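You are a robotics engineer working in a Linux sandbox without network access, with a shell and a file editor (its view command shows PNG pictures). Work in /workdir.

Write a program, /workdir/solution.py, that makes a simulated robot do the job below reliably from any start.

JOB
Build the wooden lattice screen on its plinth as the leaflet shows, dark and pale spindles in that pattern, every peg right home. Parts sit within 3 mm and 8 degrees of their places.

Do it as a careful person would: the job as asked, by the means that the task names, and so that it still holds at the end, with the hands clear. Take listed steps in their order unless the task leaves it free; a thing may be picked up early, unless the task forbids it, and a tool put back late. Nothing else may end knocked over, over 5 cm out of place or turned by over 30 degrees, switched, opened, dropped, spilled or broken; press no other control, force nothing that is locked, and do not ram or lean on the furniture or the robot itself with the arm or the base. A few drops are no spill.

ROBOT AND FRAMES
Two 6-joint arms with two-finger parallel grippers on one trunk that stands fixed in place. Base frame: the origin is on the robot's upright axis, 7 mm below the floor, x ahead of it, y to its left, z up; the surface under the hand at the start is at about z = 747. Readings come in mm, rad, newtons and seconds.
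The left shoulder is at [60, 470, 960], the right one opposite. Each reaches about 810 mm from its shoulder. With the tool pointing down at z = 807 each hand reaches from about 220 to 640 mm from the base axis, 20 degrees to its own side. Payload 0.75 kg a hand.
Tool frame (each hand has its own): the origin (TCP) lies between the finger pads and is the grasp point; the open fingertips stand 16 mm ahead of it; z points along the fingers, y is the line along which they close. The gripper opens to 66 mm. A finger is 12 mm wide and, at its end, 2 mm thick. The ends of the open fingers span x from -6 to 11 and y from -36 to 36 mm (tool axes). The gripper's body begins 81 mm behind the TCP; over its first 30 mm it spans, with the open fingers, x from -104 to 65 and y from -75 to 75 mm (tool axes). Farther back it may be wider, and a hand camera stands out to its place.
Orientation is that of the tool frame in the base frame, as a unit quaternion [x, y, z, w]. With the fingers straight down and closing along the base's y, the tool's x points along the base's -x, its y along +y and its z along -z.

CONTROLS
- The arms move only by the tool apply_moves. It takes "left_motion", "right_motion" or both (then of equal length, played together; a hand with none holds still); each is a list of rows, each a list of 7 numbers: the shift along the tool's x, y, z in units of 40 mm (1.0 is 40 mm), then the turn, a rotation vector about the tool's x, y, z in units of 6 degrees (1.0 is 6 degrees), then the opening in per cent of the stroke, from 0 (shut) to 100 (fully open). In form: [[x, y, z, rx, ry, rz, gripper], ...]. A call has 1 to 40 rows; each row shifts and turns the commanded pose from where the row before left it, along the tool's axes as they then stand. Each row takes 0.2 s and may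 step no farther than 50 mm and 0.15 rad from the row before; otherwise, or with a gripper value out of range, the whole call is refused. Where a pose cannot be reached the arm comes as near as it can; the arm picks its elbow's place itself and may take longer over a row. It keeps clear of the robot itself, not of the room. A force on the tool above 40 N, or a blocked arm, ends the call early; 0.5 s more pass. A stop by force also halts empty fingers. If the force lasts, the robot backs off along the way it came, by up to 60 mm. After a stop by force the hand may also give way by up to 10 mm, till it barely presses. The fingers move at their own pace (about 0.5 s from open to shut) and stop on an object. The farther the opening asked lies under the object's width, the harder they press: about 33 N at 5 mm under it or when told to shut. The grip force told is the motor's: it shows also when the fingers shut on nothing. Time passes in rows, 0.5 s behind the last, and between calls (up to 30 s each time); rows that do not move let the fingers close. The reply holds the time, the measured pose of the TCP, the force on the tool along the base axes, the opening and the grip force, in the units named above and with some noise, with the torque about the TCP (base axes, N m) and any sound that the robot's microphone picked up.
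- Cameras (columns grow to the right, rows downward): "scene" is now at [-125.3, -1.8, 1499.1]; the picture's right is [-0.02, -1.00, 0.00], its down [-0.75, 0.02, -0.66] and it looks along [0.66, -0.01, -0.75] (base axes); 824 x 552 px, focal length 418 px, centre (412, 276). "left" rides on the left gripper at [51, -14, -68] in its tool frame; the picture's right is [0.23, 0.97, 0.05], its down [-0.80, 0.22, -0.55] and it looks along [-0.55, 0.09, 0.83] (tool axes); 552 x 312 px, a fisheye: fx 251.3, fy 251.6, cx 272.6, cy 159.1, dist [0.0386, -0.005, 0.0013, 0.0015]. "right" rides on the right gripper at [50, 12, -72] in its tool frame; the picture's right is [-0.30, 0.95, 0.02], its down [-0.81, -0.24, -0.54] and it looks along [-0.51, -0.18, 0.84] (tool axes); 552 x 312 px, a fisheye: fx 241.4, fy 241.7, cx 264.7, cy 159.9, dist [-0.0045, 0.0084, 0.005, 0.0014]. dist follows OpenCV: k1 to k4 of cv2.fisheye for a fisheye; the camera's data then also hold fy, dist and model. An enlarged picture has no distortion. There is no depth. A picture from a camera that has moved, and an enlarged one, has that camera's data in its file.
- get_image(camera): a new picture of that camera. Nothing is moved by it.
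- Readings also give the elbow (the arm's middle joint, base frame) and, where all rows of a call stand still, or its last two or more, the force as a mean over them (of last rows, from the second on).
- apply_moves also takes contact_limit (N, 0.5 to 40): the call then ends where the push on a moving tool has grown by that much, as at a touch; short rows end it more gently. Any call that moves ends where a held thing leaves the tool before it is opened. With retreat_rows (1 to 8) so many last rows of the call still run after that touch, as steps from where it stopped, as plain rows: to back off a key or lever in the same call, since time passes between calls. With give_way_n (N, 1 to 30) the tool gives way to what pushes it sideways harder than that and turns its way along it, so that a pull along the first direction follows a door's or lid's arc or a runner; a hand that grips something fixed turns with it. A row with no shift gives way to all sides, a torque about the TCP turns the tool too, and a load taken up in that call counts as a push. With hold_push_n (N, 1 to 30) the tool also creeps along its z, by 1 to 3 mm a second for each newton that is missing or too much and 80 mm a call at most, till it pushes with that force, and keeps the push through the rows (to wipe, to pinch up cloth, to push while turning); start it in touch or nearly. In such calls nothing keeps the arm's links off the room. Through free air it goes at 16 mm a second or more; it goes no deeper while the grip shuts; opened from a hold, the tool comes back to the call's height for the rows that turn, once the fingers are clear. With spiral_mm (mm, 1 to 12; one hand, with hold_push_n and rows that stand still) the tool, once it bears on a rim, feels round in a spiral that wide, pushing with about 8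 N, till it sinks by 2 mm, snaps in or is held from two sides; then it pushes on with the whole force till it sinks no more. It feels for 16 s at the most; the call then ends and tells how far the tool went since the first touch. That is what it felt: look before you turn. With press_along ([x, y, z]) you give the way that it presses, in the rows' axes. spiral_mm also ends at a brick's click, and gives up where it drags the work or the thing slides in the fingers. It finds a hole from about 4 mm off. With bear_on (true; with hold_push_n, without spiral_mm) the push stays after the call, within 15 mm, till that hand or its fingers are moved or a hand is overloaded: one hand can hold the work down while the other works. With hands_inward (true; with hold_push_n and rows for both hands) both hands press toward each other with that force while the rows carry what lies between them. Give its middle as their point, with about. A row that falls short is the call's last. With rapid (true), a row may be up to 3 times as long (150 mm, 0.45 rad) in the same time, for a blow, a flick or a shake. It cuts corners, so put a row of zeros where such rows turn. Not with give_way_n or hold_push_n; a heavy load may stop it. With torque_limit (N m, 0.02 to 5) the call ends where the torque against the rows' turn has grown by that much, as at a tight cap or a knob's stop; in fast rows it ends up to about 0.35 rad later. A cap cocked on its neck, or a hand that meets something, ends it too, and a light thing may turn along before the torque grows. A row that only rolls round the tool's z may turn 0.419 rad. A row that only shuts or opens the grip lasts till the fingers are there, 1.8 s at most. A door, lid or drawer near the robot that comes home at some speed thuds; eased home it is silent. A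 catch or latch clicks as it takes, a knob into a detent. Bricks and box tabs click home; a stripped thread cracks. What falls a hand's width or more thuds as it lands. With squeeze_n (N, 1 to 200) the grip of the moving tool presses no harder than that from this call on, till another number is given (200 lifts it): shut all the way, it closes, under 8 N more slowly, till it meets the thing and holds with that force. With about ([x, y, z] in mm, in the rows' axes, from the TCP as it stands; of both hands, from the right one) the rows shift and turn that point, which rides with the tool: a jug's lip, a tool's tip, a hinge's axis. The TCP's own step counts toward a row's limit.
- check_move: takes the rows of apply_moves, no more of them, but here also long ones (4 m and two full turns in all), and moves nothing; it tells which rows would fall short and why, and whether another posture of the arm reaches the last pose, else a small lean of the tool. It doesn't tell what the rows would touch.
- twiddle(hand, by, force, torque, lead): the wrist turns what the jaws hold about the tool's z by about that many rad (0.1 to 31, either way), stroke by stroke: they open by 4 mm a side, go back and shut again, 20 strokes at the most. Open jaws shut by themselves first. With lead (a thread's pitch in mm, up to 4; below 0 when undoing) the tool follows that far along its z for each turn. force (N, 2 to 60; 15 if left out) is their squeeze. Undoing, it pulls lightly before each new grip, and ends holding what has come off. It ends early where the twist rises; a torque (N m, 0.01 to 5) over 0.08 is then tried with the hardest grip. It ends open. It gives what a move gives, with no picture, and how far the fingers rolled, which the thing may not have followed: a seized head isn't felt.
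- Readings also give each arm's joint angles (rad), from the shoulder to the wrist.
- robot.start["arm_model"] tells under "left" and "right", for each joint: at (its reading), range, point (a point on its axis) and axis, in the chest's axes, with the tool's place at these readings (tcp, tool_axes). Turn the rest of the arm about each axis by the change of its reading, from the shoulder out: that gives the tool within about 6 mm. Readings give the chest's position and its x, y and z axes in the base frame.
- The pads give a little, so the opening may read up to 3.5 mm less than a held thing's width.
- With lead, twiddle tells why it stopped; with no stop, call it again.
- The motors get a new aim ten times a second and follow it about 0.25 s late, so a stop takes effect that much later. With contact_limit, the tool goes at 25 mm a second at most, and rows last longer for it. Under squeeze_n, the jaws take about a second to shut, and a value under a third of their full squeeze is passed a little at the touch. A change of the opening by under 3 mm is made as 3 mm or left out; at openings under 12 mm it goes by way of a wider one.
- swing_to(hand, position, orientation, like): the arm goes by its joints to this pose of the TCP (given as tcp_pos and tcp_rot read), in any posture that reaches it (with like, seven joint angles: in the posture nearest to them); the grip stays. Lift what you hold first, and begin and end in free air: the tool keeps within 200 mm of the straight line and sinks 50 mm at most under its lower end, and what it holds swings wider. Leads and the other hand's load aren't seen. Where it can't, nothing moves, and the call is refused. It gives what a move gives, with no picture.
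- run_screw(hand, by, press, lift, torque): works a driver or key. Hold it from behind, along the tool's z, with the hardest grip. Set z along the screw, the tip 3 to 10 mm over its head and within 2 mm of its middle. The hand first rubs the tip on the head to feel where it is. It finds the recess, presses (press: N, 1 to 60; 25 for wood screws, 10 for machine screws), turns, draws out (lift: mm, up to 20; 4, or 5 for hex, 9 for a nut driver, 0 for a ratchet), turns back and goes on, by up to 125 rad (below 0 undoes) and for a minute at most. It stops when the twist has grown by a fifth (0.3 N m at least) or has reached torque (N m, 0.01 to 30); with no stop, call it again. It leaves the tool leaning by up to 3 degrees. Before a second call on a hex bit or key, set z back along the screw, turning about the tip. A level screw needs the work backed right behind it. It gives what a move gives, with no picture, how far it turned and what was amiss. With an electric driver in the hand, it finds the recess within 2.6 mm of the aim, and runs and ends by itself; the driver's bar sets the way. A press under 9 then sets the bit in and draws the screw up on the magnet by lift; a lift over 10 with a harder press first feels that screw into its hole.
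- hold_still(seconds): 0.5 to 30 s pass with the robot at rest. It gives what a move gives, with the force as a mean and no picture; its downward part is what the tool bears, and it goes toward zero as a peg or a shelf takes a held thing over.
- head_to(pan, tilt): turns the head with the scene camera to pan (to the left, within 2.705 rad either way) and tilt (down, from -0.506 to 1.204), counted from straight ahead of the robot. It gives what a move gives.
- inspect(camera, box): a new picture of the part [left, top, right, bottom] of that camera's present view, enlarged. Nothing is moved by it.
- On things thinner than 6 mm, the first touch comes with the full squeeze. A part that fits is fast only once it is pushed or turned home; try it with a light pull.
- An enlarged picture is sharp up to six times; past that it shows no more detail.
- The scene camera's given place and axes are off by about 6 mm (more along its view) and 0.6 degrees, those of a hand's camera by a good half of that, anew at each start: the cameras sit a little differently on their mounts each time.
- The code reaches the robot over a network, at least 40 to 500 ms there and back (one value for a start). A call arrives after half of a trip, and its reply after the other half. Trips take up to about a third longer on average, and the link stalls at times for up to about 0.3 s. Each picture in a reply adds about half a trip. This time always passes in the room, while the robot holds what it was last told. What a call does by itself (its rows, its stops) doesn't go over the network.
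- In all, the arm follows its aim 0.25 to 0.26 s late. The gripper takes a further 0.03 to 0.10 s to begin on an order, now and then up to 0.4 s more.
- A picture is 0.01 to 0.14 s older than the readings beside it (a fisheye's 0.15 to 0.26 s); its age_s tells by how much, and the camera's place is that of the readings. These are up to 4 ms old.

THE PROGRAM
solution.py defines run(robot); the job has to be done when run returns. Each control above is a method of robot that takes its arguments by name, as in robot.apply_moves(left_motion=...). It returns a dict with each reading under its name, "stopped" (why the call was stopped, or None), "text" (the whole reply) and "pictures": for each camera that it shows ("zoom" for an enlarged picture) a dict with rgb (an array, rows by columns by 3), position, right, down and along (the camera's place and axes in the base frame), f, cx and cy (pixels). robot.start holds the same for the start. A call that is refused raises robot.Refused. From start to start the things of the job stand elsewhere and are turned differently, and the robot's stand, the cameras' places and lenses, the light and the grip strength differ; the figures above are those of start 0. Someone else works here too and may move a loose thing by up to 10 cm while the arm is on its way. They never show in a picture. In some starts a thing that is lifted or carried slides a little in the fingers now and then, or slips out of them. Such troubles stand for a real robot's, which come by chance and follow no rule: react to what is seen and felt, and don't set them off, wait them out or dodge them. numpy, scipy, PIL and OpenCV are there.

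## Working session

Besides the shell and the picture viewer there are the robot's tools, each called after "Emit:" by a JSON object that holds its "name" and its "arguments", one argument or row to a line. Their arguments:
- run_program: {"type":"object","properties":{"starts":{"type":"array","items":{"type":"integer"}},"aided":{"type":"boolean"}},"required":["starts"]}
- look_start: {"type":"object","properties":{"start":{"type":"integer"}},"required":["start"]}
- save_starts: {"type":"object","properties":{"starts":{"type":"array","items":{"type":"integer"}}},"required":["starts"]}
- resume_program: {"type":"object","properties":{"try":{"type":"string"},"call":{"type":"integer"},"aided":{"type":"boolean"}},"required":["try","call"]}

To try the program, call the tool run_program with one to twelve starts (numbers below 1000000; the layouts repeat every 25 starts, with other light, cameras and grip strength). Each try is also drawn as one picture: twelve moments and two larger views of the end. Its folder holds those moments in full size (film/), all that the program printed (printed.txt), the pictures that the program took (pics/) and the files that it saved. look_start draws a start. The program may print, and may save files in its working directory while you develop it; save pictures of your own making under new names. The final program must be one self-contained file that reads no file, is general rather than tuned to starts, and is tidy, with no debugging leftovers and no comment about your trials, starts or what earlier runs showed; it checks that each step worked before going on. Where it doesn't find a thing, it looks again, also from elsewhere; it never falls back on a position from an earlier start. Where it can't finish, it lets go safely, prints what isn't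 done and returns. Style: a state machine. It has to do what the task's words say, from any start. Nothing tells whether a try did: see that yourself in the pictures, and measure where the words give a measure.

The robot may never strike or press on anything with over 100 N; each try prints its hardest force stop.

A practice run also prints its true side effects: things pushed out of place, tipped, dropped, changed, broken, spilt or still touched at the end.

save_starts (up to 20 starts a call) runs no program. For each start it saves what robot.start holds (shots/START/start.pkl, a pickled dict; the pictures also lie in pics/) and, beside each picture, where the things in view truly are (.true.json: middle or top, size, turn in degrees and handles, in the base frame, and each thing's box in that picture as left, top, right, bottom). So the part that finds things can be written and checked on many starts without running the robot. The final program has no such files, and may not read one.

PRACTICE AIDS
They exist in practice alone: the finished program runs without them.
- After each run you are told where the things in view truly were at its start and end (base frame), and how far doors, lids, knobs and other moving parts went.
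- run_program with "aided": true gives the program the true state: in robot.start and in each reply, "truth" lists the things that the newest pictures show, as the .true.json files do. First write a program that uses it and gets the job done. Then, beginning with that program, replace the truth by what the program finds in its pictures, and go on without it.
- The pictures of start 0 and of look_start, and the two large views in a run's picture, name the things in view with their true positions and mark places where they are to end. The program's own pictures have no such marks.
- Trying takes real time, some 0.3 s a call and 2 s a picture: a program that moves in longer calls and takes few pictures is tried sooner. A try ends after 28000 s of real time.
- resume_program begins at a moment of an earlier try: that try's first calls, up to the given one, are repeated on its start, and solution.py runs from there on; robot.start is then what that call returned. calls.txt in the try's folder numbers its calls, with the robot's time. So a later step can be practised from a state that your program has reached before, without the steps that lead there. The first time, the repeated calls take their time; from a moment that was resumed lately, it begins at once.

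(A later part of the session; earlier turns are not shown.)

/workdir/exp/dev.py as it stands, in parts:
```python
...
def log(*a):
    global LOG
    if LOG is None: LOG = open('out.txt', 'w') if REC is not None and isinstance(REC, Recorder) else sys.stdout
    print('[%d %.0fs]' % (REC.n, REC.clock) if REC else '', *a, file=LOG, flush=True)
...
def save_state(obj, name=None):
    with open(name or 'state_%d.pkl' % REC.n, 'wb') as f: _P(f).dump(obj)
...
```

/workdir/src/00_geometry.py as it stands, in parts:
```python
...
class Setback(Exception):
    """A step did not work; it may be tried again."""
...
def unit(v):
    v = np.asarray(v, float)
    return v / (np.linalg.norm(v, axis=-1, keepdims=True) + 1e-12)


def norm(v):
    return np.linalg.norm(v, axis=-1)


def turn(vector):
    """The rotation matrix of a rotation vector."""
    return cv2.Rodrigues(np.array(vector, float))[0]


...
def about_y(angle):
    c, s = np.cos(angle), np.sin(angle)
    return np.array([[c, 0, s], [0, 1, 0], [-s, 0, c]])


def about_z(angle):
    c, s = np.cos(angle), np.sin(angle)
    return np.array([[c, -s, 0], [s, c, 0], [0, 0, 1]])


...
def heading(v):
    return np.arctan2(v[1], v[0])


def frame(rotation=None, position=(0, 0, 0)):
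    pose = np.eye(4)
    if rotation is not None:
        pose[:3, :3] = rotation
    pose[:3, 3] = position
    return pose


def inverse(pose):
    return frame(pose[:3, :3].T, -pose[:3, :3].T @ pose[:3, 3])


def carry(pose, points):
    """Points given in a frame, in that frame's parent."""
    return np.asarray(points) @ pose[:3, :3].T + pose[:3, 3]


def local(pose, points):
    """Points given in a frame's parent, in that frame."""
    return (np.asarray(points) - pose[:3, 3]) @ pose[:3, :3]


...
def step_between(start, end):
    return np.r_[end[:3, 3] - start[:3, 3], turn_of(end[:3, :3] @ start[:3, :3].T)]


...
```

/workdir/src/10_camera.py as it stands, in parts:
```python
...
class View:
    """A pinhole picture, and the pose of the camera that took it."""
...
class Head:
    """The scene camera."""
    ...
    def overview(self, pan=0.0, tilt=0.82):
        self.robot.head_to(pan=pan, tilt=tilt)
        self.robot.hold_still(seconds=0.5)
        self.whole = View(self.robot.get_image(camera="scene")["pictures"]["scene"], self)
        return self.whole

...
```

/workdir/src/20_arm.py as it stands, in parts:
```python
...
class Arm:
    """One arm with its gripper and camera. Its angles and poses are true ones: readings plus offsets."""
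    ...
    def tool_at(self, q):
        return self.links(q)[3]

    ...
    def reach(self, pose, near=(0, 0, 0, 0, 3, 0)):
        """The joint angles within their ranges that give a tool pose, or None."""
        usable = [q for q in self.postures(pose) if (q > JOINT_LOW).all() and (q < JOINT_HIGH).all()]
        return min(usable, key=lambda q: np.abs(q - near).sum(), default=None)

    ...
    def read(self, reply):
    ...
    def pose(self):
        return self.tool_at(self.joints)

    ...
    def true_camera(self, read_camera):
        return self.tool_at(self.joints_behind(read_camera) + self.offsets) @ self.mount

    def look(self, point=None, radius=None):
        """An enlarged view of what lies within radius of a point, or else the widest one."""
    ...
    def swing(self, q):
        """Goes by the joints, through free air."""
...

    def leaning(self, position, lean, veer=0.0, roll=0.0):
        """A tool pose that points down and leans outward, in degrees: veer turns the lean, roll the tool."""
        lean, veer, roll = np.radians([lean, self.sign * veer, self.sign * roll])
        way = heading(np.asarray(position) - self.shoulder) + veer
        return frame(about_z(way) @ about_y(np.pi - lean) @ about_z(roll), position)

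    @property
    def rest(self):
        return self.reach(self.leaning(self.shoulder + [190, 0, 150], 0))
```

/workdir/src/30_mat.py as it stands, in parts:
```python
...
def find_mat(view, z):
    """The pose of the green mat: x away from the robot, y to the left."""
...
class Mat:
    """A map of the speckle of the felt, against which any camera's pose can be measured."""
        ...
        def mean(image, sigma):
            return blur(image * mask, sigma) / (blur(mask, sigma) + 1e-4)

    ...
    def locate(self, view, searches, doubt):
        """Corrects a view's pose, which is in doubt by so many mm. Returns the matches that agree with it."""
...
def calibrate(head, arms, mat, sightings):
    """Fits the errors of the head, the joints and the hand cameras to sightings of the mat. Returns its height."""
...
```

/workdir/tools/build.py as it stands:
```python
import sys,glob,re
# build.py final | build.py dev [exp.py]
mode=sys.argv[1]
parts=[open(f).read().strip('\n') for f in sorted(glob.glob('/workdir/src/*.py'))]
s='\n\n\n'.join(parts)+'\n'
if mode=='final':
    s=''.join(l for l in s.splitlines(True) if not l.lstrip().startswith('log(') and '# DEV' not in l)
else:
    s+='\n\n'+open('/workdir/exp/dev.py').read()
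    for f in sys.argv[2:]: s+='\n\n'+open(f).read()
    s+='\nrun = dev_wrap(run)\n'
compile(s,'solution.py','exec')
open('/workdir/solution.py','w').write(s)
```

```bash
cd /workdir && cat > exp/e_cal.py <<'EOF'
# (along, across, height, lean, veer, roll)
HIGH = [(-170, 380, 270, -15, 0, 0), (-10, 310, 260, 10, 60, 110), (-170, 210, 260, 0, 0, -70)]
LOW = [(-60, 100, 120, 10, 0, 50), (-170, 60, 90, 5, 0, -40), (-60, 30, 110, 25, 0, 140), (-160, 20, 150, 30, 30, 20), (-130, 90, 110, -15, -40, -40)]
def easy(a,p,lean,veer=0,roll=0,pull=10):
    for k in range(30):
        q=a.reach(a.leaning(p,lean,veer,roll))
        if q is not None: return q
        lean+=3; veer*=.9; p=p+pull*unit((a.shoulder-p)*[1,1,0])
EOF
cat > tools/c1.py <<'EOF'
exec(open('/workdir/tools/lib.py').read()); exec(open('/workdir/exp/e_cal.py').read())
import pickle
class R: pass
for s in (0,12,17,19):
    r=R(); r.start=pickle.load(open(f'shots/{s}/start.pkl','rb'))
    head=Head(r); v=View(r.start['pictures']['scene'],head); pose=find_mat(v,750.)
    print(s,None if pose is None else (pose[:3,3],np.degrees(heading(pose[:3,0]))))
    if pose is None: continue
    for side in ('left','right'):
        a=Arm(r,side)
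        for u,w,h,lean,veer,roll in HIGH:
            q=easy(a,carry(pose,[u,-a.sign*w,h]),lean,veer,roll); C=a.tool_at(q)@a.mount
            out=[]
            for uu in (-110,100):
                seen=local(C,carry(pose,[uu,-a.sign*315,20])); ang=np.degrees(np.arctan2(norm(seen[:2]),seen[2])); out.append(ang*unit(seen[:2]))
            print('  ',side,local(pose,C[:3,3]),*out)
EOF
python3 tools/c1.py; python3 - <<'EOF'
exec(open('/workdir/tools/lib.py').read())
import pickle,json
class R: pass
for s in range(25):
    r=R(); r.start=pickle.load(open(f'/workdir/shots/{s}/start.pkl','rb'))
    head=Head(r); v=View(r.start['pictures']['scene'],head); pose=find_mat(v,750.)
    th=json.load(open(f'/workdir/shots/{s}/pics/000_scene.true.json'))['things']
    P=np.array([t['centre'] for t in th if 'spindle' in t['name']])
    if pose is not None:
        L=local(pose,P); print(s,pose[:2,3],np.degrees(heading(pose[:3,0])).round(1),L[:,0].min().round(),L[:,0].max().round(),abs(L[:,1]).min().round(),abs(L[:,1]).max().round())
    else: print(s,None)
EOF
```

```text
0 (array([523.44,  -2.45, 750.  ]), np.float64(6.340191841125488))
   left [-204.04  383.98  349.17] [-7.3  -0.49] [ 2.12 24.33]
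   left [-52.25 290.35 332.61] [ 21.84 -32.55] [-1.63 -4.77]
   left [-154.43  260.27  328.37] [  7.74 -45.5 ] [ 41.9 -49. ]
   right [-199.21 -370.59  352.31] [17.52 -4.48] [19.16 22.68]
   right [ -44.54 -282.64  336.  ] [-20.15 -27.07] [10.82 -7.94]
   right [-172.96 -259.92  332.22] [-11.84 -40.51] [-42.53 -30.13]
12 (array([ 558.37, -220.67,  750.  ]), np.float64(-11.30992889404297))
   left [-218.46  382.98  350.42] [-14.98   0.06] [-7.72 24.82]
   left [-92.34 308.09 338.69] [ 19.86 -15.87] [-12.56  -4.36]
   left [-190.1   281.37  327.38] [  6.11 -41.75] [ 37.24 -37.2 ]
   right [-199.82 -356.42  350.5 ] [12.28 -9.2 ] [21.13 16.52]
   right [ -38.37 -270.32  334.47] [-28.52 -25.45] [  5.19 -11.35]
   right [-183.52 -264.26  329.27] [-20.71 -40.34] [-49.88 -26.6 ]
17 (array([591.48,  91.48, 750.  ]), np.float64(2.2025980949401855))
   left [-205.34  371.56  354.62] [-18.32  -6.86] [-22.64  19.58]
   left [-50.35 278.61 336.6 ] [ 21.1  -25.61] [-11.47  -9.76]
   left [-171.94  266.47  332.72] [ 14.19 -39.51] [ 43.71 -25.97]
   right [-200.37 -384.46  348.49] [13.97 -8.59] [ 6.3  17.21]
   right [ -68.31 -300.09  332.09] [-20.3  -32.83] [ 10.05 -12.72]
   right [-159.71 -258.54  328.12] [ -6.92 -51.83] [-42.08 -47.31]
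19 (array([464.56, -93.75, 750.  ]), np.float64(-0.9240493774414062))
   left [-199.84  388.28  354.86] [-9.94 -2.57] [ 3.48 20.35]
   left [-53.6  297.18 338.07] [ 14.72 -37.2 ] [-4.94 -7.16]
   left [-150.27  257.19  334.46] [  0.1  -48.45] [ 34.19 -55.06]
   right [-201.5  -360.9   349.22] [11.16 -7.17] [13.71 19.72]
   right [ -40.95 -274.49  333.58] [-26.06 -30.97] [  4.14 -10.35]
   right [-173.71 -264.19  328.43] [-13.87 -45.79] [-46.86 -40.64]
0 [523.44  -2.45] 6.3 -221.0 34.0 250.0 400.0
1 [531.93 -47.99] -9.9 -186.0 95.0 241.0 401.0
2 [ 523.83 -137.23] -4.6 -255.0 19.0 219.0 409.0
3 [572.88 -93.84] -12.0 -227.0 11.0 220.0 424.0
4 [540.97  34.44] -1.1 -241.0 35.0 238.0 423.0
5 [537.1   23.57] 7.2 -216.0 40.0 217.0 417.0
6 [560.34  63.99] 12.8 -256.0 -10.0 247.0 430.0
7 [535.57 -26.5 ] -6.4 -251.0 44.0 241.0 419.0
8 [604.47  64.97] 6.2 -260.0 52.0 265.0 423.0
9 [ 532.41 -121.75] -4.9 -219.0 49.0 253.0 422.0
10 [563.    87.49] 14.1 -226.0 63.0 254.0 419.0
11 [604.94  18.35] 12.8 -195.0 17.0 242.0 430.0
12 [ 558.37 -220.67] -11.3 -260.0 7.0 277.0 405.0
13 [521.15 -31.39] -3.4 -88.0 86.0 248.0 403.0
14 [534.62 -51.85] -9.8 -194.0 -3.0 246.0 393.0
15 [525.53 -50.51] -2.6 -202.0 39.0 248.0 437.0
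16 [533.8   30.29] 3.5 -258.0 48.0 252.0 396.0
17 [591.48  91.48] 2.2 -227.0 37.0 255.0 442.0
18 [464.41  87.94] 1.2 -225.0 1.0 237.0 431.0
19 [464.56 -93.75] -0.9 -233.0 -7.0 174.0 353.0
20 [ 514.75 -191.25] -11.3 -195.0 38.0 224.0 429.0
21 [494.95 -23.02] 1.2 -147.0 94.0 267.0 431.0
22 [486.89 -28.21] 3.5 -216.0 42.0 240.0 420.0
23 [531.4   50.01] 13.1 -176.0 81.0 241.0 401.0
24 [547.97  -8.71] 6.8 -242.0 58.0 224.0 378.0
```

```bash
cd /workdir && python3 - <<'EOF'
import re
p='src/20_arm.py'; s=open(p).read()
old=s[s.index("    def leaning(self"):]
new='''    def leaning(self, position, lean, veer=0.0, roll=0.0):
        """Joint angles with the tool at a place, or as near as it gets, pointing down and leaning outward.

        In degrees, veer turns the lean and roll the tool.
        """
        for k in range(40):
            way = heading(position - self.shoulder) + self.sign * np.radians(veer) * 0.9 ** k
            axes = about_z(way) @ about_y(np.radians(180 - lean - 3 * k)) @ about_z(self.sign * np.radians(roll))
            q = self.reach(frame(axes, position + 10 * k * unit((self.shoulder - position) * [1, 1, 0])))
            if q is not None:
                return q
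        raise Setback("a place is out of reach")

    def vantages(self, eye, point):
        """The joint angles that put the camera at a place and show a point clear of the fingers, easiest first."""
        along = unit(point - eye)
        right = unit(np.cross(along, [1.0, 0.1, 0.0]))
        axes = np.c_[right, np.cross(along, right), along]
        found = [self.reach(frame(axes @ about_z(roll) @ turn([-0.15, 0, 0]), eye) @ inverse(self.mount))
                 for roll in np.radians(np.arange(0, 360, 15))]
        found = [q for q in found if q is not None and self.tool_at(q)[2, 2] < -0.6]
        return sorted(found, key=lambda q: abs(q[3]) + 0.5 * abs(q[5]) + 2 * self.tool_at(q)[2, 2])

    @property
    def rest(self):
        return self.leaning(self.shoulder + [190, 0, 150], 0)
'''
open(p,'w').write(s.replace(old,new))
EOF
cat > exp/e_cal.py <<'EOF'
# (along, across, height, lean, veer, roll)
HIGH = [(-250, 420, 350), (40, 350, 340), (-170, 170, 340)]
LOW = [(-60, 100, 120, 10, 0, 50), (-170, 60, 90, 5, 0, -40), (-60, 30, 110, 25, 0, 140), (-160, 20, 150, 30, 30, 20), (-130, 90, 110, -15, -40, -40)]
def high(a,pose,u,v,h):
    eye=carry(pose,[u,-a.sign*v,h]); point=carry(pose,[-70,-a.sign*320,20])
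    for k in range(30):
        f=a.vantages(eye+10*k*unit((a.shoulder+[200,0,0]-eye)*[1,1,0]),point)
        if f: return f[0]
def setup(robot):
    head=Head(robot); arms=[Arm(robot,'left'),Arm(robot,'right')]
    for a in arms:
        a.swing(a.leaning(np.r_[a.pose[:2,3],1110],10)); a.swing(a.rest)
    pose=find_mat(head.overview(),750.)
    mosaic=[head.look(carry(pose,[u,v,0]),130) for v in (300,0,-300) for u in (-130,110)]
    leaf=[head.look(carry(pose,[300,0,0]),260)]+[head.look(carry(pose,[u,v,0]),100) for u in (200,350) for v in (-100,100)]
    mat=Mat(pose,mosaic); S=[]; V=[]
    for a in arms:
        def note(view):
            m=mat.locate(view,(45,6,3),30); view.located=m is not None; V.append(view)
            log(a.side,a.joints,None if m is None else len(m[0]))
            if m is not None: S.append((view,*m))
        for u,v,h in HIGH:
            a.swing(high(a,pose,u,v,h)); a.read(robot.hold_still(seconds=0.5))
            for uu in (-160,20): note(a.look(carry(pose,[uu,-a.sign*320,20]),190))
        a.swing(a.leaning(carry(pose,[-120,-a.sign*90,260]),15))
        for u,v,h,lean,veer,roll in LOW:
            a.swing(a.leaning(carry(pose,[u,-a.sign*v,h]),lean,veer,roll)); a.read(robot.hold_still(seconds=0.5)); note(a.look())
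        a.swing(a.leaning(carry(pose,[-150,-a.sign*120,300]),15)); a.swing(a.rest)
    z=calibrate(head,arms,mat,S)
    for v in mosaic+leaf+[head.whole]: v.pose=head.true_camera(v.read_pose)
    mat=Mat(find_mat(head.whole,z),mosaic)
    log('z',z,'head',head.error[:3],head.error[3:]*57.3)
    for a in arms: log(a.offsets*57.3,a.mount_error[:3],a.mount_error[3:]*57.3)
    D=[]
    for v in V:
        v.pose=v.owner.true_camera(v.read_pose) if not v.located else v.pose
        p0=v.pose; m=mat.locate(v,(3,3),30); D.append(step_between(p0,v.pose)*[1,1,1,57.3,57.3,57.3])
    log('resid',np.sqrt((np.array(D)**2).mean(0)),np.median(np.abs(D),0))
    return head,arms,mat,mosaic,V,leaf
EOF
cat > exp/e7.py <<'EOF'
def run(robot):
    save_state(setup(robot),'survey.pkl')
EOF
cat > tools/c1.py <<'EOF'
exec(open('/workdir/tools/lib.py').read()); exec(open('/workdir/exp/e_cal.py').read())
import pickle
class R: pass
for s in (0,12,17,19):
    r=R(); r.start=pickle.load(open(f'shots/{s}/start.pkl','rb'))
    head=Head(r); v=View(r.start['pictures']['scene'],head); pose=find_mat(v,750.)
    for side in ('left','right'):
        a=Arm(r,side)
        for u,w,h in HIGH:
            q=high(a,pose,u,w,h); C=a.tool_at(q)@a.mount
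            out=[]
            for uu in (-160,20):
                seen=local(C,carry(pose,[uu,-a.sign*315,20])); ang=np.degrees(np.arctan2(norm(seen[:2]),seen[2])); out.append(ang*unit(seen[:2]))
            print('  ',side,local(pose,C[:3,3]).round(),local(pose,a.tool_at(q)[:3,3])[2].round(),*np.round(out),q)
EOF
python3 tools/c1.py; python3 tools/build.py dev exp/e_cal.py exp/e7.py
```

```text
   left [-250.  420.  350.] 289.0 [ -7. -19.] [5. 1.] [ 0.45 -0.45  2.08 -0.03  1.39 -0.14]
   left [ 40. 350. 340.] 263.0 [-12.  -4.] [ 15. -12.] [ 0.41  0.61  0.87 -0.21  1.95 -1.69]
   left [-170.  170.  340.] 275.0 [  3. -22.] [-4.  3.] [ 0.78  0.48  1.05 -0.12  2.    0.9 ]
   right [-250. -420.  350.] 285.0 [ 10. -17.] [-7. -1.] [ 0.2  -0.25  1.93  0.01  1.31 -0.9 ]
   right [  40. -350.  340.] 264.0 [9. 1.] [-12. -19.] [ 0.34  0.7   0.67 -0.21  1.86 -2.52]
   right [-170. -170.  340.] 269.0 [ -3. -22.] [4. 3.] [ 0.7   0.46  1.08 -0.19  1.86  0.54]
   left [-250.  420.  350.] 288.0 [ -9. -18.] [ 7. -0.] [ 0.62  0.28  1.28  0.02  1.43 -0.52]
   left [-21. 385. 340.] 256.0 [7. 4.] [ -7. -23.] [0.45 0.75 0.66 0.25 1.42 2.67]
   left [-170.  170.  340.] 273.0 [14. -5.] [-12. -13.] [ 0.94  0.68  0.72 -0.32  1.44  2.18]
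   right [-250. -420.  350.] 287.0 [  8. -19.] [-5.  0.] [-0.42 -0.43  2.07  0.    1.37 -1.01]
   right [  40. -350.  340.] 256.0 [ 13. -10.] [-15.  -4.] [-0.03  0.68  0.8  -0.35  2.03 -1.67]
   right [-170. -170.  340.] 275.0 [-10. -19.] [9. 0.] [ 0.25  0.    1.7  -0.11  1.62  0.92]
   left [-250.  420.  350.] 283.0 [ -9. -18.] [ 6. -0.] [ 0.03 -0.23  1.91 -0.01  1.32 -0.92]
   left [ 40. 350. 340.] 260.0 [3. 4.] [ -2. -24.] [-0.03  0.48  1.07  0.18  1.48  2.61]
   left [-170.  170.  340.] 268.0 [  7. -21.] [-7.  2.] [ 0.48  0.41  1.16 -0.13  1.76  0.71]
   right [-250. -420.  350.] 282.0 [  8. -19.] [-5.  0.] [ 0.44  0.06  1.6   0.02  1.5  -0.36]
   right [  40. -350.  340.] 261.0 [-5.  3.] [  4. -23.] [0.31 0.73 0.64 0.17 1.5  2.89]
   right [-170. -170.  340.] 270.0 [-12. -17.] [11. -2.] [0.7  0.71 0.63 0.05 1.8  1.37]
   left [-250.  420.  350.] 280.0 [ -9. -18.] [6. 0.] [ 0.69 -0.34  2.02 -0.01  1.38 -0.11]
   left [ 40. 350. 340.] 259.0 [-12.  -3.] [ 15. -14.] [ 0.6   0.71  0.72 -0.24  2.05 -1.75]
   left [-170.  170.  340.] 264.0 [  1. -23.] [-2.  4.] [ 0.94  0.65  0.81 -0.05  2.08  0.85]
   right [-250. -420.  350.] 287.0 [  9. -18.] [-6.  0.] [-0.09 -0.58  2.18 -0.01  1.44 -0.83]
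   right [  40. -350.  340.] 257.0 [ 13. -10.] [-15.  -5.] [ 0.25  0.54  1.06 -0.31  1.97 -1.52]
   right [-170. -170.  340.] 275.0 [ -8. -20.] [8. 1.] [ 0.59 -0.05  1.76 -0.07  1.63  1.08]
```

```bash
cd /workdir && sed -i 's/^HIGH = .*/HIGH = [(-270, 370, 350), (-70, 480, 345), (50, 320, 345), (-170, 170, 340)]/; s/^            for uu in (-160,20): note.*/            note(a.look())/' exp/e_cal.py && python3 tools/build.py dev exp/e_cal.py exp/e7.py
```

```text
(no output)
```

Emit:
{"name": "run_program", "arguments": {
  "starts": [0,1,3,4,5,7,9,11,12,14,17,20],
  "aided": true
}}

```text
start 0: the program ran to its end; ended at 91 s after 78 calls; force stops 0; side effects: none; picture: runs/016_start0/film.png
truly, at the start (base frame, mm): screen plinth middle [482.0, -7.0, 768.0], turned -71.0 degrees; grooved stile middle [370.0, 269.0, 857.0], turned -106.0 degrees; grooved stile middle [433.0, -358.0, 857.0], turned 70.0 degrees; dark spindle middle [384.0, -278.0, 784.0], turned 18.0 degrees; pale spindle middle [264.0, 327.0, 784.0], turned -90.0 degrees; pale spindle middle [399.0, 386.0, 784.0], turned -135.0 degrees; dark spindle middle [575.0, -252.0, 767.0], turned 9.0 degrees; turned bar middle [319.0, -167.0, 766.0], turned 95.0 degrees; pale spindle middle [440.0, -401.0, 784.0], turned -112.0 degrees; dark spindle middle [277.0, 270.0, 784.0], turned 31.0 degrees; dark spindle middle [478.0, -262.0, 784.0], turned -96.0 degrees; pale spindle middle [483.0, 256.0, 784.0], turned 171.0 degrees; turned bar middle [369.0, -30.0, 766.0], turned -79.0 degrees; dark spindle middle [552.0, -251.0, 784.0], turned -52.0 degrees; pale spindle middle [406.0, 247.0, 784.0], turned -174.0 degrees; pale spindle middle [601.0, -390.0, 784.0], turned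 99.0 degrees
truly, at the end (base frame, mm): screen plinth middle [482.0, -7.0, 768.0], turned -71.0 degrees; grooved stile middle [370.0, 269.0, 857.0], turned -106.0 degrees; grooved stile middle [433.0, -358.0, 857.0], turned 70.0 degrees; dark spindle middle [384.0, -278.0, 784.0], turned 18.0 degrees; pale spindle middle [264.0, 327.0, 784.0], turned -90.0 degrees; pale spindle middle [399.0, 386.0, 784.0], turned -135.0 degrees; dark spindle middle [575.0, -252.0, 767.0], turned 9.0 degrees; turned bar middle [319.0, -167.0, 766.0], turned 95.0 degrees; pale spindle middle [440.0, -401.0, 784.0], turned -112.0 degrees; dark spindle middle [277.0, 270.0, 784.0], turned 31.0 degrees; dark spindle middle [478.0, -262.0, 784.0], turned -96.0 degrees; pale spindle middle [483.0, 256.0, 784.0], turned 171.0 degrees; turned bar middle [369.0, -30.0, 766.0], turned -79.0 degrees; dark spindle middle [552.0, -251.0, 784.0], turned -52.0 degrees; pale spindle middle [406.0, 247.0, 784.0], turned -174.0 degrees; pale spindle middle [601.0, -390.0, 784.0], turned 99.0 degrees

start 1: the program ran to its end; ended at 84 s after 78 calls; force stops 0; side effects: none; picture: runs/016_start1/film.png
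truly, at the start (base frame, mm): screen plinth middle [514.0, -31.0, 754.0], turned -110.0 degrees; grooved stile middle [646.0, 281.0, 846.0], turned -100.0 degrees; grooved stile middle [326.0, -353.0, 846.0], turned -102.0 degrees; dark spindle middle [299.0, -302.0, 770.0], turned -7.0 degrees; pale spindle middle [467.0, 309.0, 768.0], turned 164.0 degrees; pale spindle middle [518.0, 334.0, 770.0], turned 69.0 degrees; dark spindle middle [406.0, -433.0, 770.0], turned -120.0 degrees; turned bar middle [333.0, -1.0, 752.0], turned 77.0 degrees; pale spindle middle [293.0, -384.0, 770.0], turned 50.0 degrees; dark spindle middle [440.0, 232.0, 770.0], turned 148.0 degrees; dark spindle middle [408.0, -271.0, 768.0], turned 150.0 degrees; pale spindle middle [674.0, 213.0, 770.0], turned 94.0 degrees; turned bar middle [375.0, -27.0, 752.0], turned 71.0 degrees; dark spindle middle [490.0, -295.0, 755.0], turned 157.0 degrees; pale spindle middle [501.0, 252.0, 778.0], turned -100.0 degrees; pale spindle middle [342.0, -263.0, 764.0], turned -151.0 degrees
truly, at the end (base frame, mm): screen plinth middle [514.0, -31.0, 754.0], turned -110.0 degrees; grooved stile middle [646.0, 281.0, 846.0], turned -100.0 degrees; grooved stile middle [326.0, -353.0, 846.0], turned -102.0 degrees; dark spindle middle [299.0, -302.0, 770.0], turned -7.0 degrees; pale spindle middle [467.0, 309.0, 768.0], turned 164.0 degrees; pale spindle middle [518.0, 334.0, 770.0], turned 69.0 degrees; dark spindle middle [406.0, -433.0, 770.0], turned -120.0 degrees; turned bar middle [333.0, -1.0, 752.0], turned 77.0 degrees; pale spindle middle [293.0, -384.0, 770.0], turned 50.0 degrees; dark spindle middle [440.0, 232.0, 770.0], turned 148.0 degrees; dark spindle middle [408.0, -271.0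, 768.0], turned 150.0 degrees; pale spindle middle [674.0, 213.0, 770.0], turned 94.0 degrees; turned bar middle [375.0, -27.0, 752.0], turned 71.0 degrees; dark spindle middle [490.0, -295.0, 755.0], turned 157.0 degrees; pale spindle middle [501.0, 252.0, 778.0], turned -100.0 degrees; pale spindle middle [342.0, -263.0, 764.0], turned -151.0 degrees

start 3: the program ran to its end; ended at 86 s after 78 calls; force stops 0; side effects: none; picture: runs/016_start3/film.png
truly, at the start (base frame, mm): screen plinth middle [542.0, -109.0, 757.0], turned -97.0 degrees; grooved stile middle [506.0, 193.0, 849.0], turned 155.0 degrees; grooved stile middle [377.0, -433.0, 849.0], turned -90.0 degrees; dark spindle middle [325.0, -312.0, 773.0], turned 63.0 degrees; pale spindle middle [510.0, 293.0, 773.0], turned 84.0 degrees; pale spindle middle [563.0, 327.0, 773.0], turned -135.0 degrees; dark spindle middle [519.0, -403.0, 778.0], turned 142.0 degrees; turned bar middle [376.0, -59.0, 755.0], turned 83.0 degrees; pale spindle middle [285.0, -355.0, 773.0], turned 55.0 degrees; dark spindle middle [441.0, 258.0, 773.0], turned 6.0 degrees; dark spindle middle [421.0, -335.0, 773.0], turned -43.0 degrees; pale spindle middle [629.0, 144.0, 773.0], turned 17.0 degrees; turned bar middle [441.0, -57.0, 755.0], turned 65.0 degrees; dark spindle middle [495.0, -349.0, 773.0], turned -117.0 degrees; pale spindle middle [543.0, 137.0, 759.0], turned -8.0 degrees; pale spindle middle [463.0, -504.0, 773.0], turned 180.0 degrees
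truly, at the end (base frame, mm): screen plinth middle [542.0, -109.0, 757.0], turned -97.0 degrees; grooved stile middle [506.0, 193.0, 849.0], turned 155.0 degrees; grooved stile middle [377.0, -433.0, 849.0], turned -90.0 degrees; dark spindle middle [325.0, -312.0, 773.0], turned 63.0 degrees; pale spindle middle [510.0, 293.0, 773.0], turned 84.0 degrees; pale spindle middle [563.0, 327.0, 773.0], turned -135.0 degrees; dark spindle middle [519.0, -403.0, 778.0], turned 142.0 degrees; turned bar middle [376.0, -59.0, 755.0], turned 83.0 degrees; pale spindle middle [285.0, -355.0, 773.0], turned 55.0 degrees; dark spindle middle [441.0, 258.0, 773.0], turned 6.0 degrees; dark spindle middle [421.0, -335.0, 773.0], turned -43.0 degrees; pale spindle middle [629.0, 144.0, 773.0], turned 17.0 degrees; turned bar middle [441.0, -57.0, 755.0], turned 65.0 degrees; dark spindle middle [495.0, -349.0, 773.0], turned -117.0 degrees; pale spindle middle [543.0, 137.0, 759.0], turned -8.0 degrees; pale spindle middle [463.0, -504.0, 773.0], turned 180.0 degrees

start 4: the program ran to its end; ended at 99 s after 78 calls; force stops 0; side effects: none; picture: runs/016_start4/film.png
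truly, at the start (base frame, mm): screen plinth middle [522.0, 20.0, 752.0], turned 72.0 degrees; grooved stile middle [592.0, 378.0, 839.0], turned 111.0 degrees; grooved stile middle [584.0, -270.0, 839.0], turned 83.0 degrees; dark spindle middle [370.0, -255.0, 768.0], turned -82.0 degrees; pale spindle middle [350.0, 354.0, 768.0], turned 94.0 degrees; pale spindle middle [434.0, 426.0, 768.0], turned 100.0 degrees; dark spindle middle [450.0, -304.0, 775.0], turned -97.0 degrees; turned bar middle [319.0, 31.0, 750.0], turned 85.0 degrees; pale spindle middle [401.0, -386.0, 768.0], turned 79.0 degrees; dark spindle middle [305.0, 317.0, 768.0], turned -150.0 degrees; dark spindle middle [435.0, -219.0, 768.0], turned -7.0 degrees; pale spindle middle [527.0, 317.0, 775.0], turned 82.0 degrees; turned bar middle [404.0, 5.0, 750.0], turned 83.0 degrees; dark spindle middle [525.0, -229.0, 768.0], turned -4.0 degrees; pale spindle middle [481.0, 274.0, 759.0], turned 170.0 degrees; pale spindle middle [568.0, -388.0, 751.0], turned 166.0 degrees
truly, at the end (base frame, mm): screen plinth middle [522.0, 20.0, 752.0], turned 72.0 degrees; grooved stile middle [592.0, 378.0, 839.0], turned 111.0 degrees; grooved stile middle [584.0, -270.0, 839.0], turned 83.0 degrees; dark spindle middle [370.0, -255.0, 768.0], turned -82.0 degrees; pale spindle middle [350.0, 354.0, 768.0], turned 94.0 degrees; pale spindle middle [434.0, 426.0, 768.0], turned 100.0 degrees; dark spindle middle [450.0, -304.0, 775.0], turned -97.0 degrees; turned bar middle [319.0, 31.0, 750.0], turned 85.0 degrees; pale spindle middle [401.0, -386.0, 768.0], turned 79.0 degrees; dark spindle middle [305.0, 317.0, 768.0], turned -150.0 degrees; dark spindle middle [435.0, -219.0, 768.0], turned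 -7.0 degrees; pale spindle middle [527.0, 317.0, 775.0], turned 82.0 degrees; turned bar middle [404.0, 5.0, 750.0], turned 83.0 degrees; dark spindle middle [525.0, -229.0, 768.0], turned -4.0 degrees; pale spindle middle [481.0, 274.0, 759.0], turned 170.0 degrees; pale spindle middle [568.0, -388.0, 751.0], turned 166.0 degrees

start 5: the program ran to its end; ended at 89 s after 78 calls; force stops 0; side effects: none; picture: runs/016_start5/film.png
truly, at the start (base frame, mm): screen plinth middle [491.0, 23.0, 769.0], turned -76.0 degrees; grooved stile middle [525.0, 384.0, 862.0], turned -78.0 degrees; grooved stile middle [420.0, -358.0, 862.0], turned -16.0 degrees; dark spindle middle [427.0, -251.0, 785.0], turned 80.0 degrees; pale spindle middle [341.0, 405.0, 767.0], turned -168.0 degrees; pale spindle middle [401.0, 413.0, 785.0], turned 29.0 degrees; dark spindle middle [539.0, -230.0, 767.0], turned -163.0 degrees; turned bar middle [314.0, 5.0, 767.0], turned 94.0 degrees; pale spindle middle [438.0, -409.0, 785.0], turned -1.0 degrees; dark spindle middle [287.0, 277.0, 767.0], turned 102.0 degrees; dark spindle middle [556.0, -331.0, 793.0], turned 101.0 degrees; pale spindle middle [520.0, 285.0, 785.0], turned 133.0 degrees; turned bar middle [364.0, -14.0, 767.0], turned 91.0 degrees; dark spindle middle [604.0, -187.0, 767.0], turned 30.0 degrees; pale spindle middle [380.0, 327.0, 790.0], turned 43.0 degrees; pale spindle middle [487.0, -290.0, 783.0], turned 26.0 degrees
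truly, at the end (base frame, mm): screen plinth middle [491.0, 23.0, 769.0], turned -76.0 degrees; grooved stile middle [525.0, 384.0, 862.0], turned -78.0 degrees; grooved stile middle [420.0, -358.0, 862.0], turned -16.0 degrees; dark spindle middle [427.0, -251.0, 785.0], turned 80.0 degrees; pale spindle middle [341.0, 405.0, 767.0], turned -168.0 degrees; pale spindle middle [401.0, 413.0, 785.0], turned 29.0 degrees; dark spindle middle [539.0, -230.0, 767.0], turned -163.0 degrees; turned bar middle [314.0, 5.0, 767.0], turned 94.0 degrees; pale spindle middle [438.0, -409.0, 785.0], turned -1.0 degrees; dark spindle middle [287.0, 277.0, 767.0], turned 102.0 degrees; dark spindle middle [556.0, -331.0, 793.0], turned 101.0 degrees; pale spindle middle [520.0, 285.0, 785.0], turned 133.0 degrees; turned bar middle [364.0, -14.0, 767.0], turned 91.0 degrees; dark spindle middle [604.0, -187.0, 767.0], turned 30.0 degrees; pale spindle middle [380.0, 327.0, 790.0], turned 43.0 degrees; pale spindle middle [487.0, -290.0, 783.0], turned 26.0 degrees

start 7: the program ran to its end; ended at 95 s after 78 calls; force stops 0; side effects: none; picture: runs/016_start7/film.png
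truly, at the start (base frame, mm): screen plinth middle [485.0, -23.0, 752.0], turned -110.0 degrees; grooved stile middle [634.0, 293.0, 844.0], turned 26.0 degrees; grooved stile middle [561.0, -307.0, 844.0], turned 155.0 degrees; dark spindle middle [383.0, -252.0, 759.0], turned 161.0 degrees; pale spindle middle [324.0, 334.0, 768.0], turned 6.0 degrees; pale spindle middle [480.0, 401.0, 768.0], turned -68.0 degrees; dark spindle middle [421.0, -416.0, 768.0], turned 105.0 degrees; turned bar middle [328.0, -45.0, 750.0], turned -89.0 degrees; pale spindle middle [368.0, -415.0, 768.0], turned -148.0 degrees; dark spindle middle [434.0, 270.0, 776.0], turned 139.0 degrees; dark spindle middle [551.0, 268.0, 776.0], turned -72.0 degrees; pale spindle middle [425.0, -303.0, 776.0], turned -173.0 degrees; turned bar middle [382.0, 4.0, 750.0], turned 84.0 degrees; dark spindle middle [469.0, -320.0, 767.0], turned 33.0 degrees; pale spindle middle [492.0, 269.0, 776.0], turned 15.0 degrees; pale spindle middle [536.0, -420.0, 750.0], turned 175.0 degrees
truly, at the end (base frame, mm): screen plinth middle [485.0, -23.0, 752.0], turned -110.0 degrees; grooved stile middle [634.0, 293.0, 844.0], turned 26.0 degrees; grooved stile middle [561.0, -307.0, 844.0], turned 155.0 degrees; dark spindle middle [383.0, -252.0, 759.0], turned 161.0 degrees; pale spindle middle [324.0, 334.0, 768.0], turned 6.0 degrees; pale spindle middle [480.0, 401.0, 768.0], turned -68.0 degrees; dark spindle middle [421.0, -416.0, 768.0], turned 105.0 degrees; turned bar middle [328.0, -45.0, 750.0], turned -89.0 degrees; pale spindle middle [368.0, -415.0, 768.0], turned -148.0 degrees; dark spindle middle [434.0, 270.0, 776.0], turned 139.0 degrees; dark spindle middle [551.0, 268.0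, 776.0], turned -72.0 degrees; pale spindle middle [425.0, -303.0, 776.0], turned -173.0 degrees; turned bar middle [382.0, 4.0, 750.0], turned 84.0 degrees; dark spindle middle [469.0, -320.0, 767.0], turned 33.0 degrees; pale spindle middle [492.0, 269.0, 776.0], turned 15.0 degrees; pale spindle middle [536.0, -420.0, 750.0], turned 175.0 degrees

start 9: the program ran to its end; ended at 101 s after 78 calls; force stops 0; side effects: none; picture: runs/016_start9/film.png
truly, at the start (base frame, mm): screen plinth middle [515.0, -140.0, 765.0], turned -101.0 degrees; grooved stile middle [387.0, 217.0, 857.0], turned 75.0 degrees; grooved stile middle [335.0, -421.0, 857.0], turned -180.0 degrees; dark spindle middle [526.0, -457.0, 789.0], turned -93.0 degrees; pale spindle middle [338.0, 179.0, 763.0], turned 2.0 degrees; pale spindle middle [448.0, 285.0, 781.0], turned 177.0 degrees; dark spindle middle [413.0, -535.0, 781.0], turned 142.0 degrees; turned bar middle [265.0, -72.0, 763.0], turned -99.0 degrees; pale spindle middle [337.0, -518.0, 781.0], turned 19.0 degrees; dark spindle middle [395.0, 161.0, 781.0], turned 158.0 degrees; dark spindle middle [456.0, -419.0, 786.0], turned 141.0 degrees; pale spindle middle [487.0, 293.0, 763.0], turned 158.0 degrees; turned bar middle [371.0, -44.0, 763.0], turned -128.0 degrees; dark spindle middle [472.0, -370.0, 786.0], turned 19.0 degrees; pale spindle middle [459.0, 152.0, 781.0], turned -83.0 degrees; pale spindle middle [550.0, -485.0, 781.0], turned 146.0 degrees
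truly, at the end (base frame, mm): screen plinth middle [515.0, -140.0, 765.0], turned -101.0 degrees; grooved stile middle [387.0, 217.0, 857.0], turned 75.0 degrees; grooved stile middle [335.0, -421.0, 857.0], turned -180.0 degrees; dark spindle middle [526.0, -457.0, 789.0], turned -93.0 degrees; pale spindle middle [338.0, 179.0, 763.0], turned 2.0 degrees; pale spindle middle [448.0, 285.0, 781.0], turned 177.0 degrees; dark spindle middle [413.0, -535.0, 781.0], turned 142.0 degrees; turned bar middle [265.0, -72.0, 763.0], turned -99.0 degrees; pale spindle middle [337.0, -518.0, 781.0], turned 19.0 degrees; dark spindle middle [395.0, 161.0, 781.0], turned 158.0 degrees; dark spindle middle [456.0, -419.0, 786.0], turned 141.0 degrees; pale spindle middle [487.0, 293.0, 763.0], turned 158.0 degrees; turned bar middle [371.0, -44.0, 763.0], turned -128.0 degrees; dark spindle middle [472.0, -370.0, 786.0], turned 19.0 degrees; pale spindle middle [459.0, 152.0, 781.0], turned -83.0 degrees; pale spindle middle [550.0, -485.0, 781.0], turned 146.0 degrees

start 11: the program ran to its end; ended at 88 s after 78 calls; force stops 0; side effects: none; picture: runs/016_start11/film.png
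truly, at the start (base frame, mm): screen plinth middle [563.0, 17.0, 760.0], turned -79.0 degrees; grooved stile middle [576.0, 361.0, 849.0], turned 39.0 degrees; grooved stile middle [531.0, -330.0, 849.0], turned 15.0 degrees; dark spindle middle [543.0, -244.0, 773.0], turned -142.0 degrees; pale spindle middle [395.0, 364.0, 776.0], turned -94.0 degrees; pale spindle middle [424.0, 418.0, 776.0], turned -127.0 degrees; dark spindle middle [590.0, -361.0, 776.0], turned -151.0 degrees; turned bar middle [388.0, -74.0, 758.0], turned 88.0 degrees; pale spindle middle [494.0, -375.0, 776.0], turned -78.0 degrees; dark spindle middle [411.0, 238.0, 764.0], turned -109.0 degrees; dark spindle middle [578.0, -245.0, 776.0], turned -19.0 degrees; pale spindle middle [545.0, 278.0, 781.0], turned -93.0 degrees; turned bar middle [453.0, -41.0, 758.0], turned 85.0 degrees; dark spindle middle [607.0, -321.0, 784.0], turned 96.0 degrees; pale spindle middle [448.0, 305.0, 781.0], turned 33.0 degrees; pale spindle middle [710.0, -369.0, 776.0], turned -143.0 degrees
truly, at the end (base frame, mm): screen plinth middle [563.0, 17.0, 760.0], turned -79.0 degrees; grooved stile middle [576.0, 361.0, 849.0], turned 39.0 degrees; grooved stile middle [531.0, -330.0, 849.0], turned 15.0 degrees; dark spindle middle [543.0, -244.0, 773.0], turned -142.0 degrees; pale spindle middle [395.0, 364.0, 776.0], turned -94.0 degrees; pale spindle middle [424.0, 418.0, 776.0], turned -127.0 degrees; dark spindle middle [590.0, -361.0, 776.0], turned -151.0 degrees; turned bar middle [388.0, -74.0, 758.0], turned 88.0 degrees; pale spindle middle [494.0, -375.0, 776.0], turned -78.0 degrees; dark spindle middle [411.0, 238.0, 764.0], turned -109.0 degrees; dark spindle middle [578.0, -245.0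, 776.0], turned -19.0 degrees; pale spindle middle [545.0, 278.0, 781.0], turned -93.0 degrees; turned bar middle [453.0, -41.0, 758.0], turned 85.0 degrees; dark spindle middle [607.0, -321.0, 784.0], turned 96.0 degrees; pale spindle middle [448.0, 305.0, 781.0], turned 33.0 degrees; pale spindle middle [710.0, -369.0, 776.0], turned -143.0 degrees

start 12: the program ran to its end; ended at 113 s after 78 calls; force stops 1, the hardest at 42 N; side effects: none; picture: runs/016_start12/film.png
truly, at the start (base frame, mm): screen plinth middle [473.0, -196.0, 768.0], turned -108.0 degrees; grooved stile middle [646.0, 109.0, 856.0], turned -109.0 degrees; grooved stile middle [331.0, -510.0, 856.0], turned 59.0 degrees; dark spindle middle [505.0, -522.0, 788.0], turned 36.0 degrees; pale spindle middle [374.0, 183.0, 784.0], turned 36.0 degrees; pale spindle middle [511.0, 202.0, 784.0], turned 178.0 degrees; dark spindle middle [470.0, -486.0, 791.0], turned -178.0 degrees; turned bar middle [246.0, -318.0, 766.0], turned 81.0 degrees; pale spindle middle [313.0, -560.0, 784.0], turned 98.0 degrees; dark spindle middle [451.0, 123.0, 791.0], turned -109.0 degrees; dark spindle middle [460.0, -536.0, 791.0], turned 155.0 degrees; pale spindle middle [592.0, 126.0, 782.0], turned 165.0 degrees; turned bar middle [381.0, -211.0, 766.0], turned -106.0 degrees; dark spindle middle [429.0, -477.0, 782.0], turned -11.0 degrees; pale spindle middle [504.0, 105.0, 791.0], turned 91.0 degrees; pale spindle middle [476.0, -597.0, 766.0], turned 167.0 degrees
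truly, at the end (base frame, mm): screen plinth middle [473.0, -196.0, 768.0], turned -108.0 degrees; grooved stile middle [646.0, 109.0, 856.0], turned -109.0 degrees; grooved stile middle [331.0, -510.0, 856.0], turned 59.0 degrees; dark spindle middle [505.0, -522.0, 788.0], turned 36.0 degrees; pale spindle middle [374.0, 183.0, 784.0], turned 36.0 degrees; pale spindle middle [511.0, 202.0, 784.0], turned 178.0 degrees; dark spindle middle [470.0, -486.0, 791.0], turned -178.0 degrees; turned bar middle [246.0, -318.0, 766.0], turned 81.0 degrees; pale spindle middle [313.0, -560.0, 784.0], turned 98.0 degrees; dark spindle middle [451.0, 123.0, 791.0], turned -109.0 degrees; dark spindle middle [460.0, -536.0, 791.0], turned 155.0 degrees; pale spindle middle [592.0, 126.0, 782.0], turned 165.0 degrees; turned bar middle [313.0, -193.0, 766.0], turned -104.0 degrees; dark spindle middle [429.0, -477.0, 782.0], turned -11.0 degrees; pale spindle middle [504.0, 105.0, 791.0], turned 91.0 degrees; pale spindle middle [476.0, -597.0, 766.0], turned 167.0 degrees

start 14: the program ran to its end; ended at 98 s after 78 calls; force stops 0; side effects: none; picture: runs/016_start14/film.png
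truly, at the start (base frame, mm): screen plinth middle [499.0, -32.0, 768.0], turned -93.0 degrees; grooved stile middle [448.0, 258.0, 855.0], turned -55.0 degrees; grooved stile middle [335.0, -338.0, 855.0], turned 7.0 degrees; dark spindle middle [308.0, -300.0, 783.0], turned -32.0 degrees; pale spindle middle [481.0, 345.0, 783.0], turned -161.0 degrees; pale spindle middle [573.0, 220.0, 791.0], turned 73.0 degrees; dark spindle middle [354.0, -417.0, 783.0], turned -35.0 degrees; turned bar middle [341.0, -66.0, 766.0], turned -103.0 degrees; pale spindle middle [277.0, -403.0, 783.0], turned -105.0 degrees; dark spindle middle [451.0, 212.0, 783.0], turned 103.0 degrees; dark spindle middle [443.0, -296.0, 766.0], turned 112.0 degrees; pale spindle middle [464.0, 359.0, 766.0], turned -16.0 degrees; turned bar middle [267.0, -110.0, 766.0], turned -98.0 degrees; dark spindle middle [408.0, -330.0, 782.0], turned 168.0 degrees; pale spindle middle [587.0, 268.0, 791.0], turned 50.0 degrees; pale spindle middle [395.0, -284.0, 766.0], turned 177.0 degrees
truly, at the end (base frame, mm): screen plinth middle [499.0, -32.0, 768.0], turned -93.0 degrees; grooved stile middle [448.0, 258.0, 855.0], turned -55.0 degrees; grooved stile middle [335.0, -338.0, 855.0], turned 7.0 degrees; dark spindle middle [308.0, -300.0, 783.0], turned -32.0 degrees; pale spindle middle [481.0, 345.0, 783.0], turned -161.0 degrees; pale spindle middle [573.0, 220.0, 791.0], turned 73.0 degrees; dark spindle middle [354.0, -417.0, 783.0], turned -35.0 degrees; turned bar middle [341.0, -66.0, 766.0], turned -103.0 degrees; pale spindle middle [277.0, -403.0, 783.0], turned -105.0 degrees; dark spindle middle [451.0, 212.0, 783.0], turned 103.0 degrees; dark spindle middle [443.0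, -296.0, 766.0], turned 112.0 degrees; pale spindle middle [464.0, 359.0, 766.0], turned -16.0 degrees; turned bar middle [267.0, -110.0, 766.0], turned -98.0 degrees; dark spindle middle [408.0, -330.0, 782.0], turned 168.0 degrees; pale spindle middle [587.0, 268.0, 791.0], turned 50.0 degrees; pale spindle middle [395.0, -284.0, 766.0], turned 177.0 degrees

start 17: the program ran to its end; ended at 101 s after 78 calls; force stops 1, the hardest at 48 N; side effects: none; picture: runs/016_start17/film.png
truly, at the start (base frame, mm): screen plinth middle [566.0, 109.0, 756.0], turned -70.0 degrees; grooved stile middle [421.0, 386.0, 846.0], turned -146.0 degrees; grooved stile middle [649.0, -253.0, 846.0], turned 66.0 degrees; dark spindle middle [473.0, -174.0, 780.0], turned 59.0 degrees; pale spindle middle [458.0, 502.0, 772.0], turned -85.0 degrees; pale spindle middle [503.0, 530.0, 762.0], turned 66.0 degrees; dark spindle middle [505.0, -245.0, 780.0], turned -114.0 degrees; turned bar middle [376.0, 54.0, 754.0], turned -81.0 degrees; pale spindle middle [376.0, -225.0, 772.0], turned -124.0 degrees; dark spindle middle [616.0, 425.0, 780.0], turned -46.0 degrees; dark spindle middle [526.0, -198.0, 780.0], turned -114.0 degrees; pale spindle middle [475.0, 430.0, 770.0], turned 174.0 degrees; turned bar middle [431.0, 72.0, 754.0], turned 95.0 degrees; dark spindle middle [587.0, -164.0, 754.0], turned -24.0 degrees; pale spindle middle [563.0, 406.0, 777.0], turned 139.0 degrees; pale spindle middle [557.0, -269.0, 780.0], turned -114.0 degrees
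truly, at the end (base frame, mm): screen plinth middle [566.0, 109.0, 756.0], turned -70.0 degrees; grooved stile middle [421.0, 386.0, 846.0], turned -146.0 degrees; grooved stile middle [649.0, -253.0, 846.0], turned 66.0 degrees; dark spindle middle [473.0, -174.0, 780.0], turned 59.0 degrees; pale spindle middle [458.0, 502.0, 772.0], turned -85.0 degrees; pale spindle middle [503.0, 530.0, 762.0], turned 66.0 degrees; dark spindle middle [505.0, -245.0, 780.0], turned -114.0 degrees; turned bar middle [376.0, 54.0, 754.0], turned -81.0 degrees; pale spindle middle [376.0, -225.0, 772.0], turned -124.0 degrees; dark spindle middle [616.0, 425.0, 780.0], turned -46.0 degrees; dark spindle middle [526.0, -198.0, 780.0], turned -114.0 degrees; pale spindle middle [475.0, 430.0, 770.0], turned 174.0 degrees; turned bar middle [431.0, 72.0, 754.0], turned 95.0 degrees; dark spindle middle [587.0, -164.0, 754.0], turned -24.0 degrees; pale spindle middle [563.0, 406.0, 777.0], turned 139.0 degrees; pale spindle middle [557.0, -269.0, 780.0], turned -114.0 degrees

start 20: the program ran to its end; ended at 93 s after 78 calls; force stops 0; side effects: none; picture: runs/016_start20/film.png
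truly, at the start (base frame, mm): screen plinth middle [487.0, -200.0, 765.0], turned -95.0 degrees; grooved stile middle [637.0, 124.0, 855.0], turned 33.0 degrees; grooved stile middle [487.0, -455.0, 855.0], turned 104.0 degrees; dark spindle middle [290.0, -443.0, 781.0], turned 91.0 degrees; pale spindle middle [399.0, 203.0, 781.0], turned 131.0 degrees; pale spindle middle [519.0, 213.0, 781.0], turned -130.0 degrees; dark spindle middle [338.0, -593.0, 781.0], turned -17.0 degrees; turned bar middle [293.0, -133.0, 763.0], turned 76.0 degrees; pale spindle middle [256.0, -493.0, 781.0], turned 125.0 degrees; dark spindle middle [478.0, 137.0, 779.0], turned 6.0 degrees; dark spindle middle [358.0, -491.0, 789.0], turned -159.0 degrees; pale spindle middle [597.0, 28.0, 763.0], turned 174.0 degrees; turned bar middle [354.0, -171.0, 763.0], turned 69.0 degrees; dark spindle middle [413.0, -475.0, 789.0], turned 132.0 degrees; pale spindle middle [508.0, 39.0, 770.0], turned -179.0 degrees; pale spindle middle [431.0, -569.0, 781.0], turned -71.0 degrees
truly, at the end (base frame, mm): screen plinth middle [487.0, -200.0, 765.0], turned -95.0 degrees; grooved stile middle [637.0, 124.0, 855.0], turned 33.0 degrees; grooved stile middle [487.0, -455.0, 855.0], turned 104.0 degrees; dark spindle middle [290.0, -443.0, 781.0], turned 91.0 degrees; pale spindle middle [399.0, 203.0, 781.0], turned 131.0 degrees; pale spindle middle [519.0, 213.0, 781.0], turned -130.0 degrees; dark spindle middle [338.0, -593.0, 781.0], turned -17.0 degrees; turned bar middle [293.0, -133.0, 763.0], turned 76.0 degrees; pale spindle middle [256.0, -493.0, 781.0], turned 125.0 degrees; dark spindle middle [478.0, 137.0, 779.0], turned 6.0 degrees; dark spindle middle [358.0, -491.0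, 789.0], turned -159.0 degrees; pale spindle middle [597.0, 28.0, 763.0], turned 174.0 degrees; turned bar middle [354.0, -171.0, 763.0], turned 69.0 degrees; dark spindle middle [413.0, -475.0, 789.0], turned 132.0 degrees; pale spindle middle [508.0, 39.0, 770.0], turned -179.0 degrees; pale spindle middle [431.0, -569.0, 781.0], turned -71.0 degrees
```

```bash
cd /workdir; for d in $(ls -d runs/* | tail -12); do echo $d $(grep -c None $d/out.txt) $(grep -E "REFUSED|STOPPED|Trace|TEXT" $d/out.txt | head -2 | cut -c1-150) $(grep -E "\] z|resid|real" $d/out.txt | cut -d']' -f2 | cut -c1-48); done
```

```text
runs/016_start0 4 z 755.7401187240037 head [-3.71 -5.64 9.68 resid [1.47 1.9 0.53 0.33 0.28 0.06 real 160 s, cpu 9 s
runs/016_start1 6 z 742.2416033725405 head [14.41 -0.39 -1.22 resid [0.45 0.63 0.76 0.11 0.09 0.05 real 143 s, cpu 9 s
runs/016_start11 6 z 748.5150992177659 head [-1.3 5.15 0.46 resid [1.13 0.72 0.93 0.21 0.3 0.1 real 168 s, cpu 9 s
runs/016_start12 2 [47 65s] STOPPED stopped (left hand): the force on the tool passed its limit at 42 N (the readings are from after the stop); the commanded pose is now [47 65s] TEXT stops so far: 1, the hardest at 42 N z 756.4473754318647 head [-6.76 6.53 6.85 resid [1.36 1.11 1.3 0.2 0.3 0.06 real 202 s, cpu 10 s
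runs/016_start14 3 z 755.6077578050272 head [-4.51 4.75 7.92 resid [1.4 1.84 0.66 0.3 0.24 0.07 real 187 s, cpu 9 s
runs/016_start17 4 [77 98s] STOPPED stopped (right hand): the force on the tool passed its limit at 48 N (the readings are from after the stop); the commanded pose is no [77 98s] TEXT stops so far: 1, the hardest at 48 N z 743.5661949390461 head [ 5.63 4.78 -0.15 resid [1.47 1.76 0.72 0.27 0.19 0.12 real 157 s, cpu 9 s
runs/016_start20 4 z 755.0413539928991 head [-0.72 8.34 4.79 resid [1.63 0.74 1.04 0.09 0.23 0.11 real 183 s, cpu 9 s
runs/016_start3 2 z 744.2473151135526 head [ 5.38 -0.03 2.94 resid [1.98 1.43 0.91 0.21 0.36 0.1 real 147 s, cpu 9 s
runs/016_start4 3 z 739.8935920687514 head [-4.07 -2.9 8.58 resid [0.81 0.41 0.69 0.1 0.16 0.06 real 177 s, cpu 9 s
runs/016_start5 2 z 755.7896516397681 head [ 4.36 -0.21 -7.47 resid [0.64 0.75 0.74 0.23 0.26 0.07 real 179 s, cpu 10 s
runs/016_start7 5 z 740.1930025513886 head [ 4.08 0.01 -7.16 resid [0.61 1.97 0.6 0.34 0.2 0.24 real 183 s, cpu 9 s
runs/016_start9 4 z 750.4466406473164 head [-0.5 1.24 -3.13 resid [2.07 1.31 0.99 0.26 0.51 0.16 real 191 s, cpu 9 s
```

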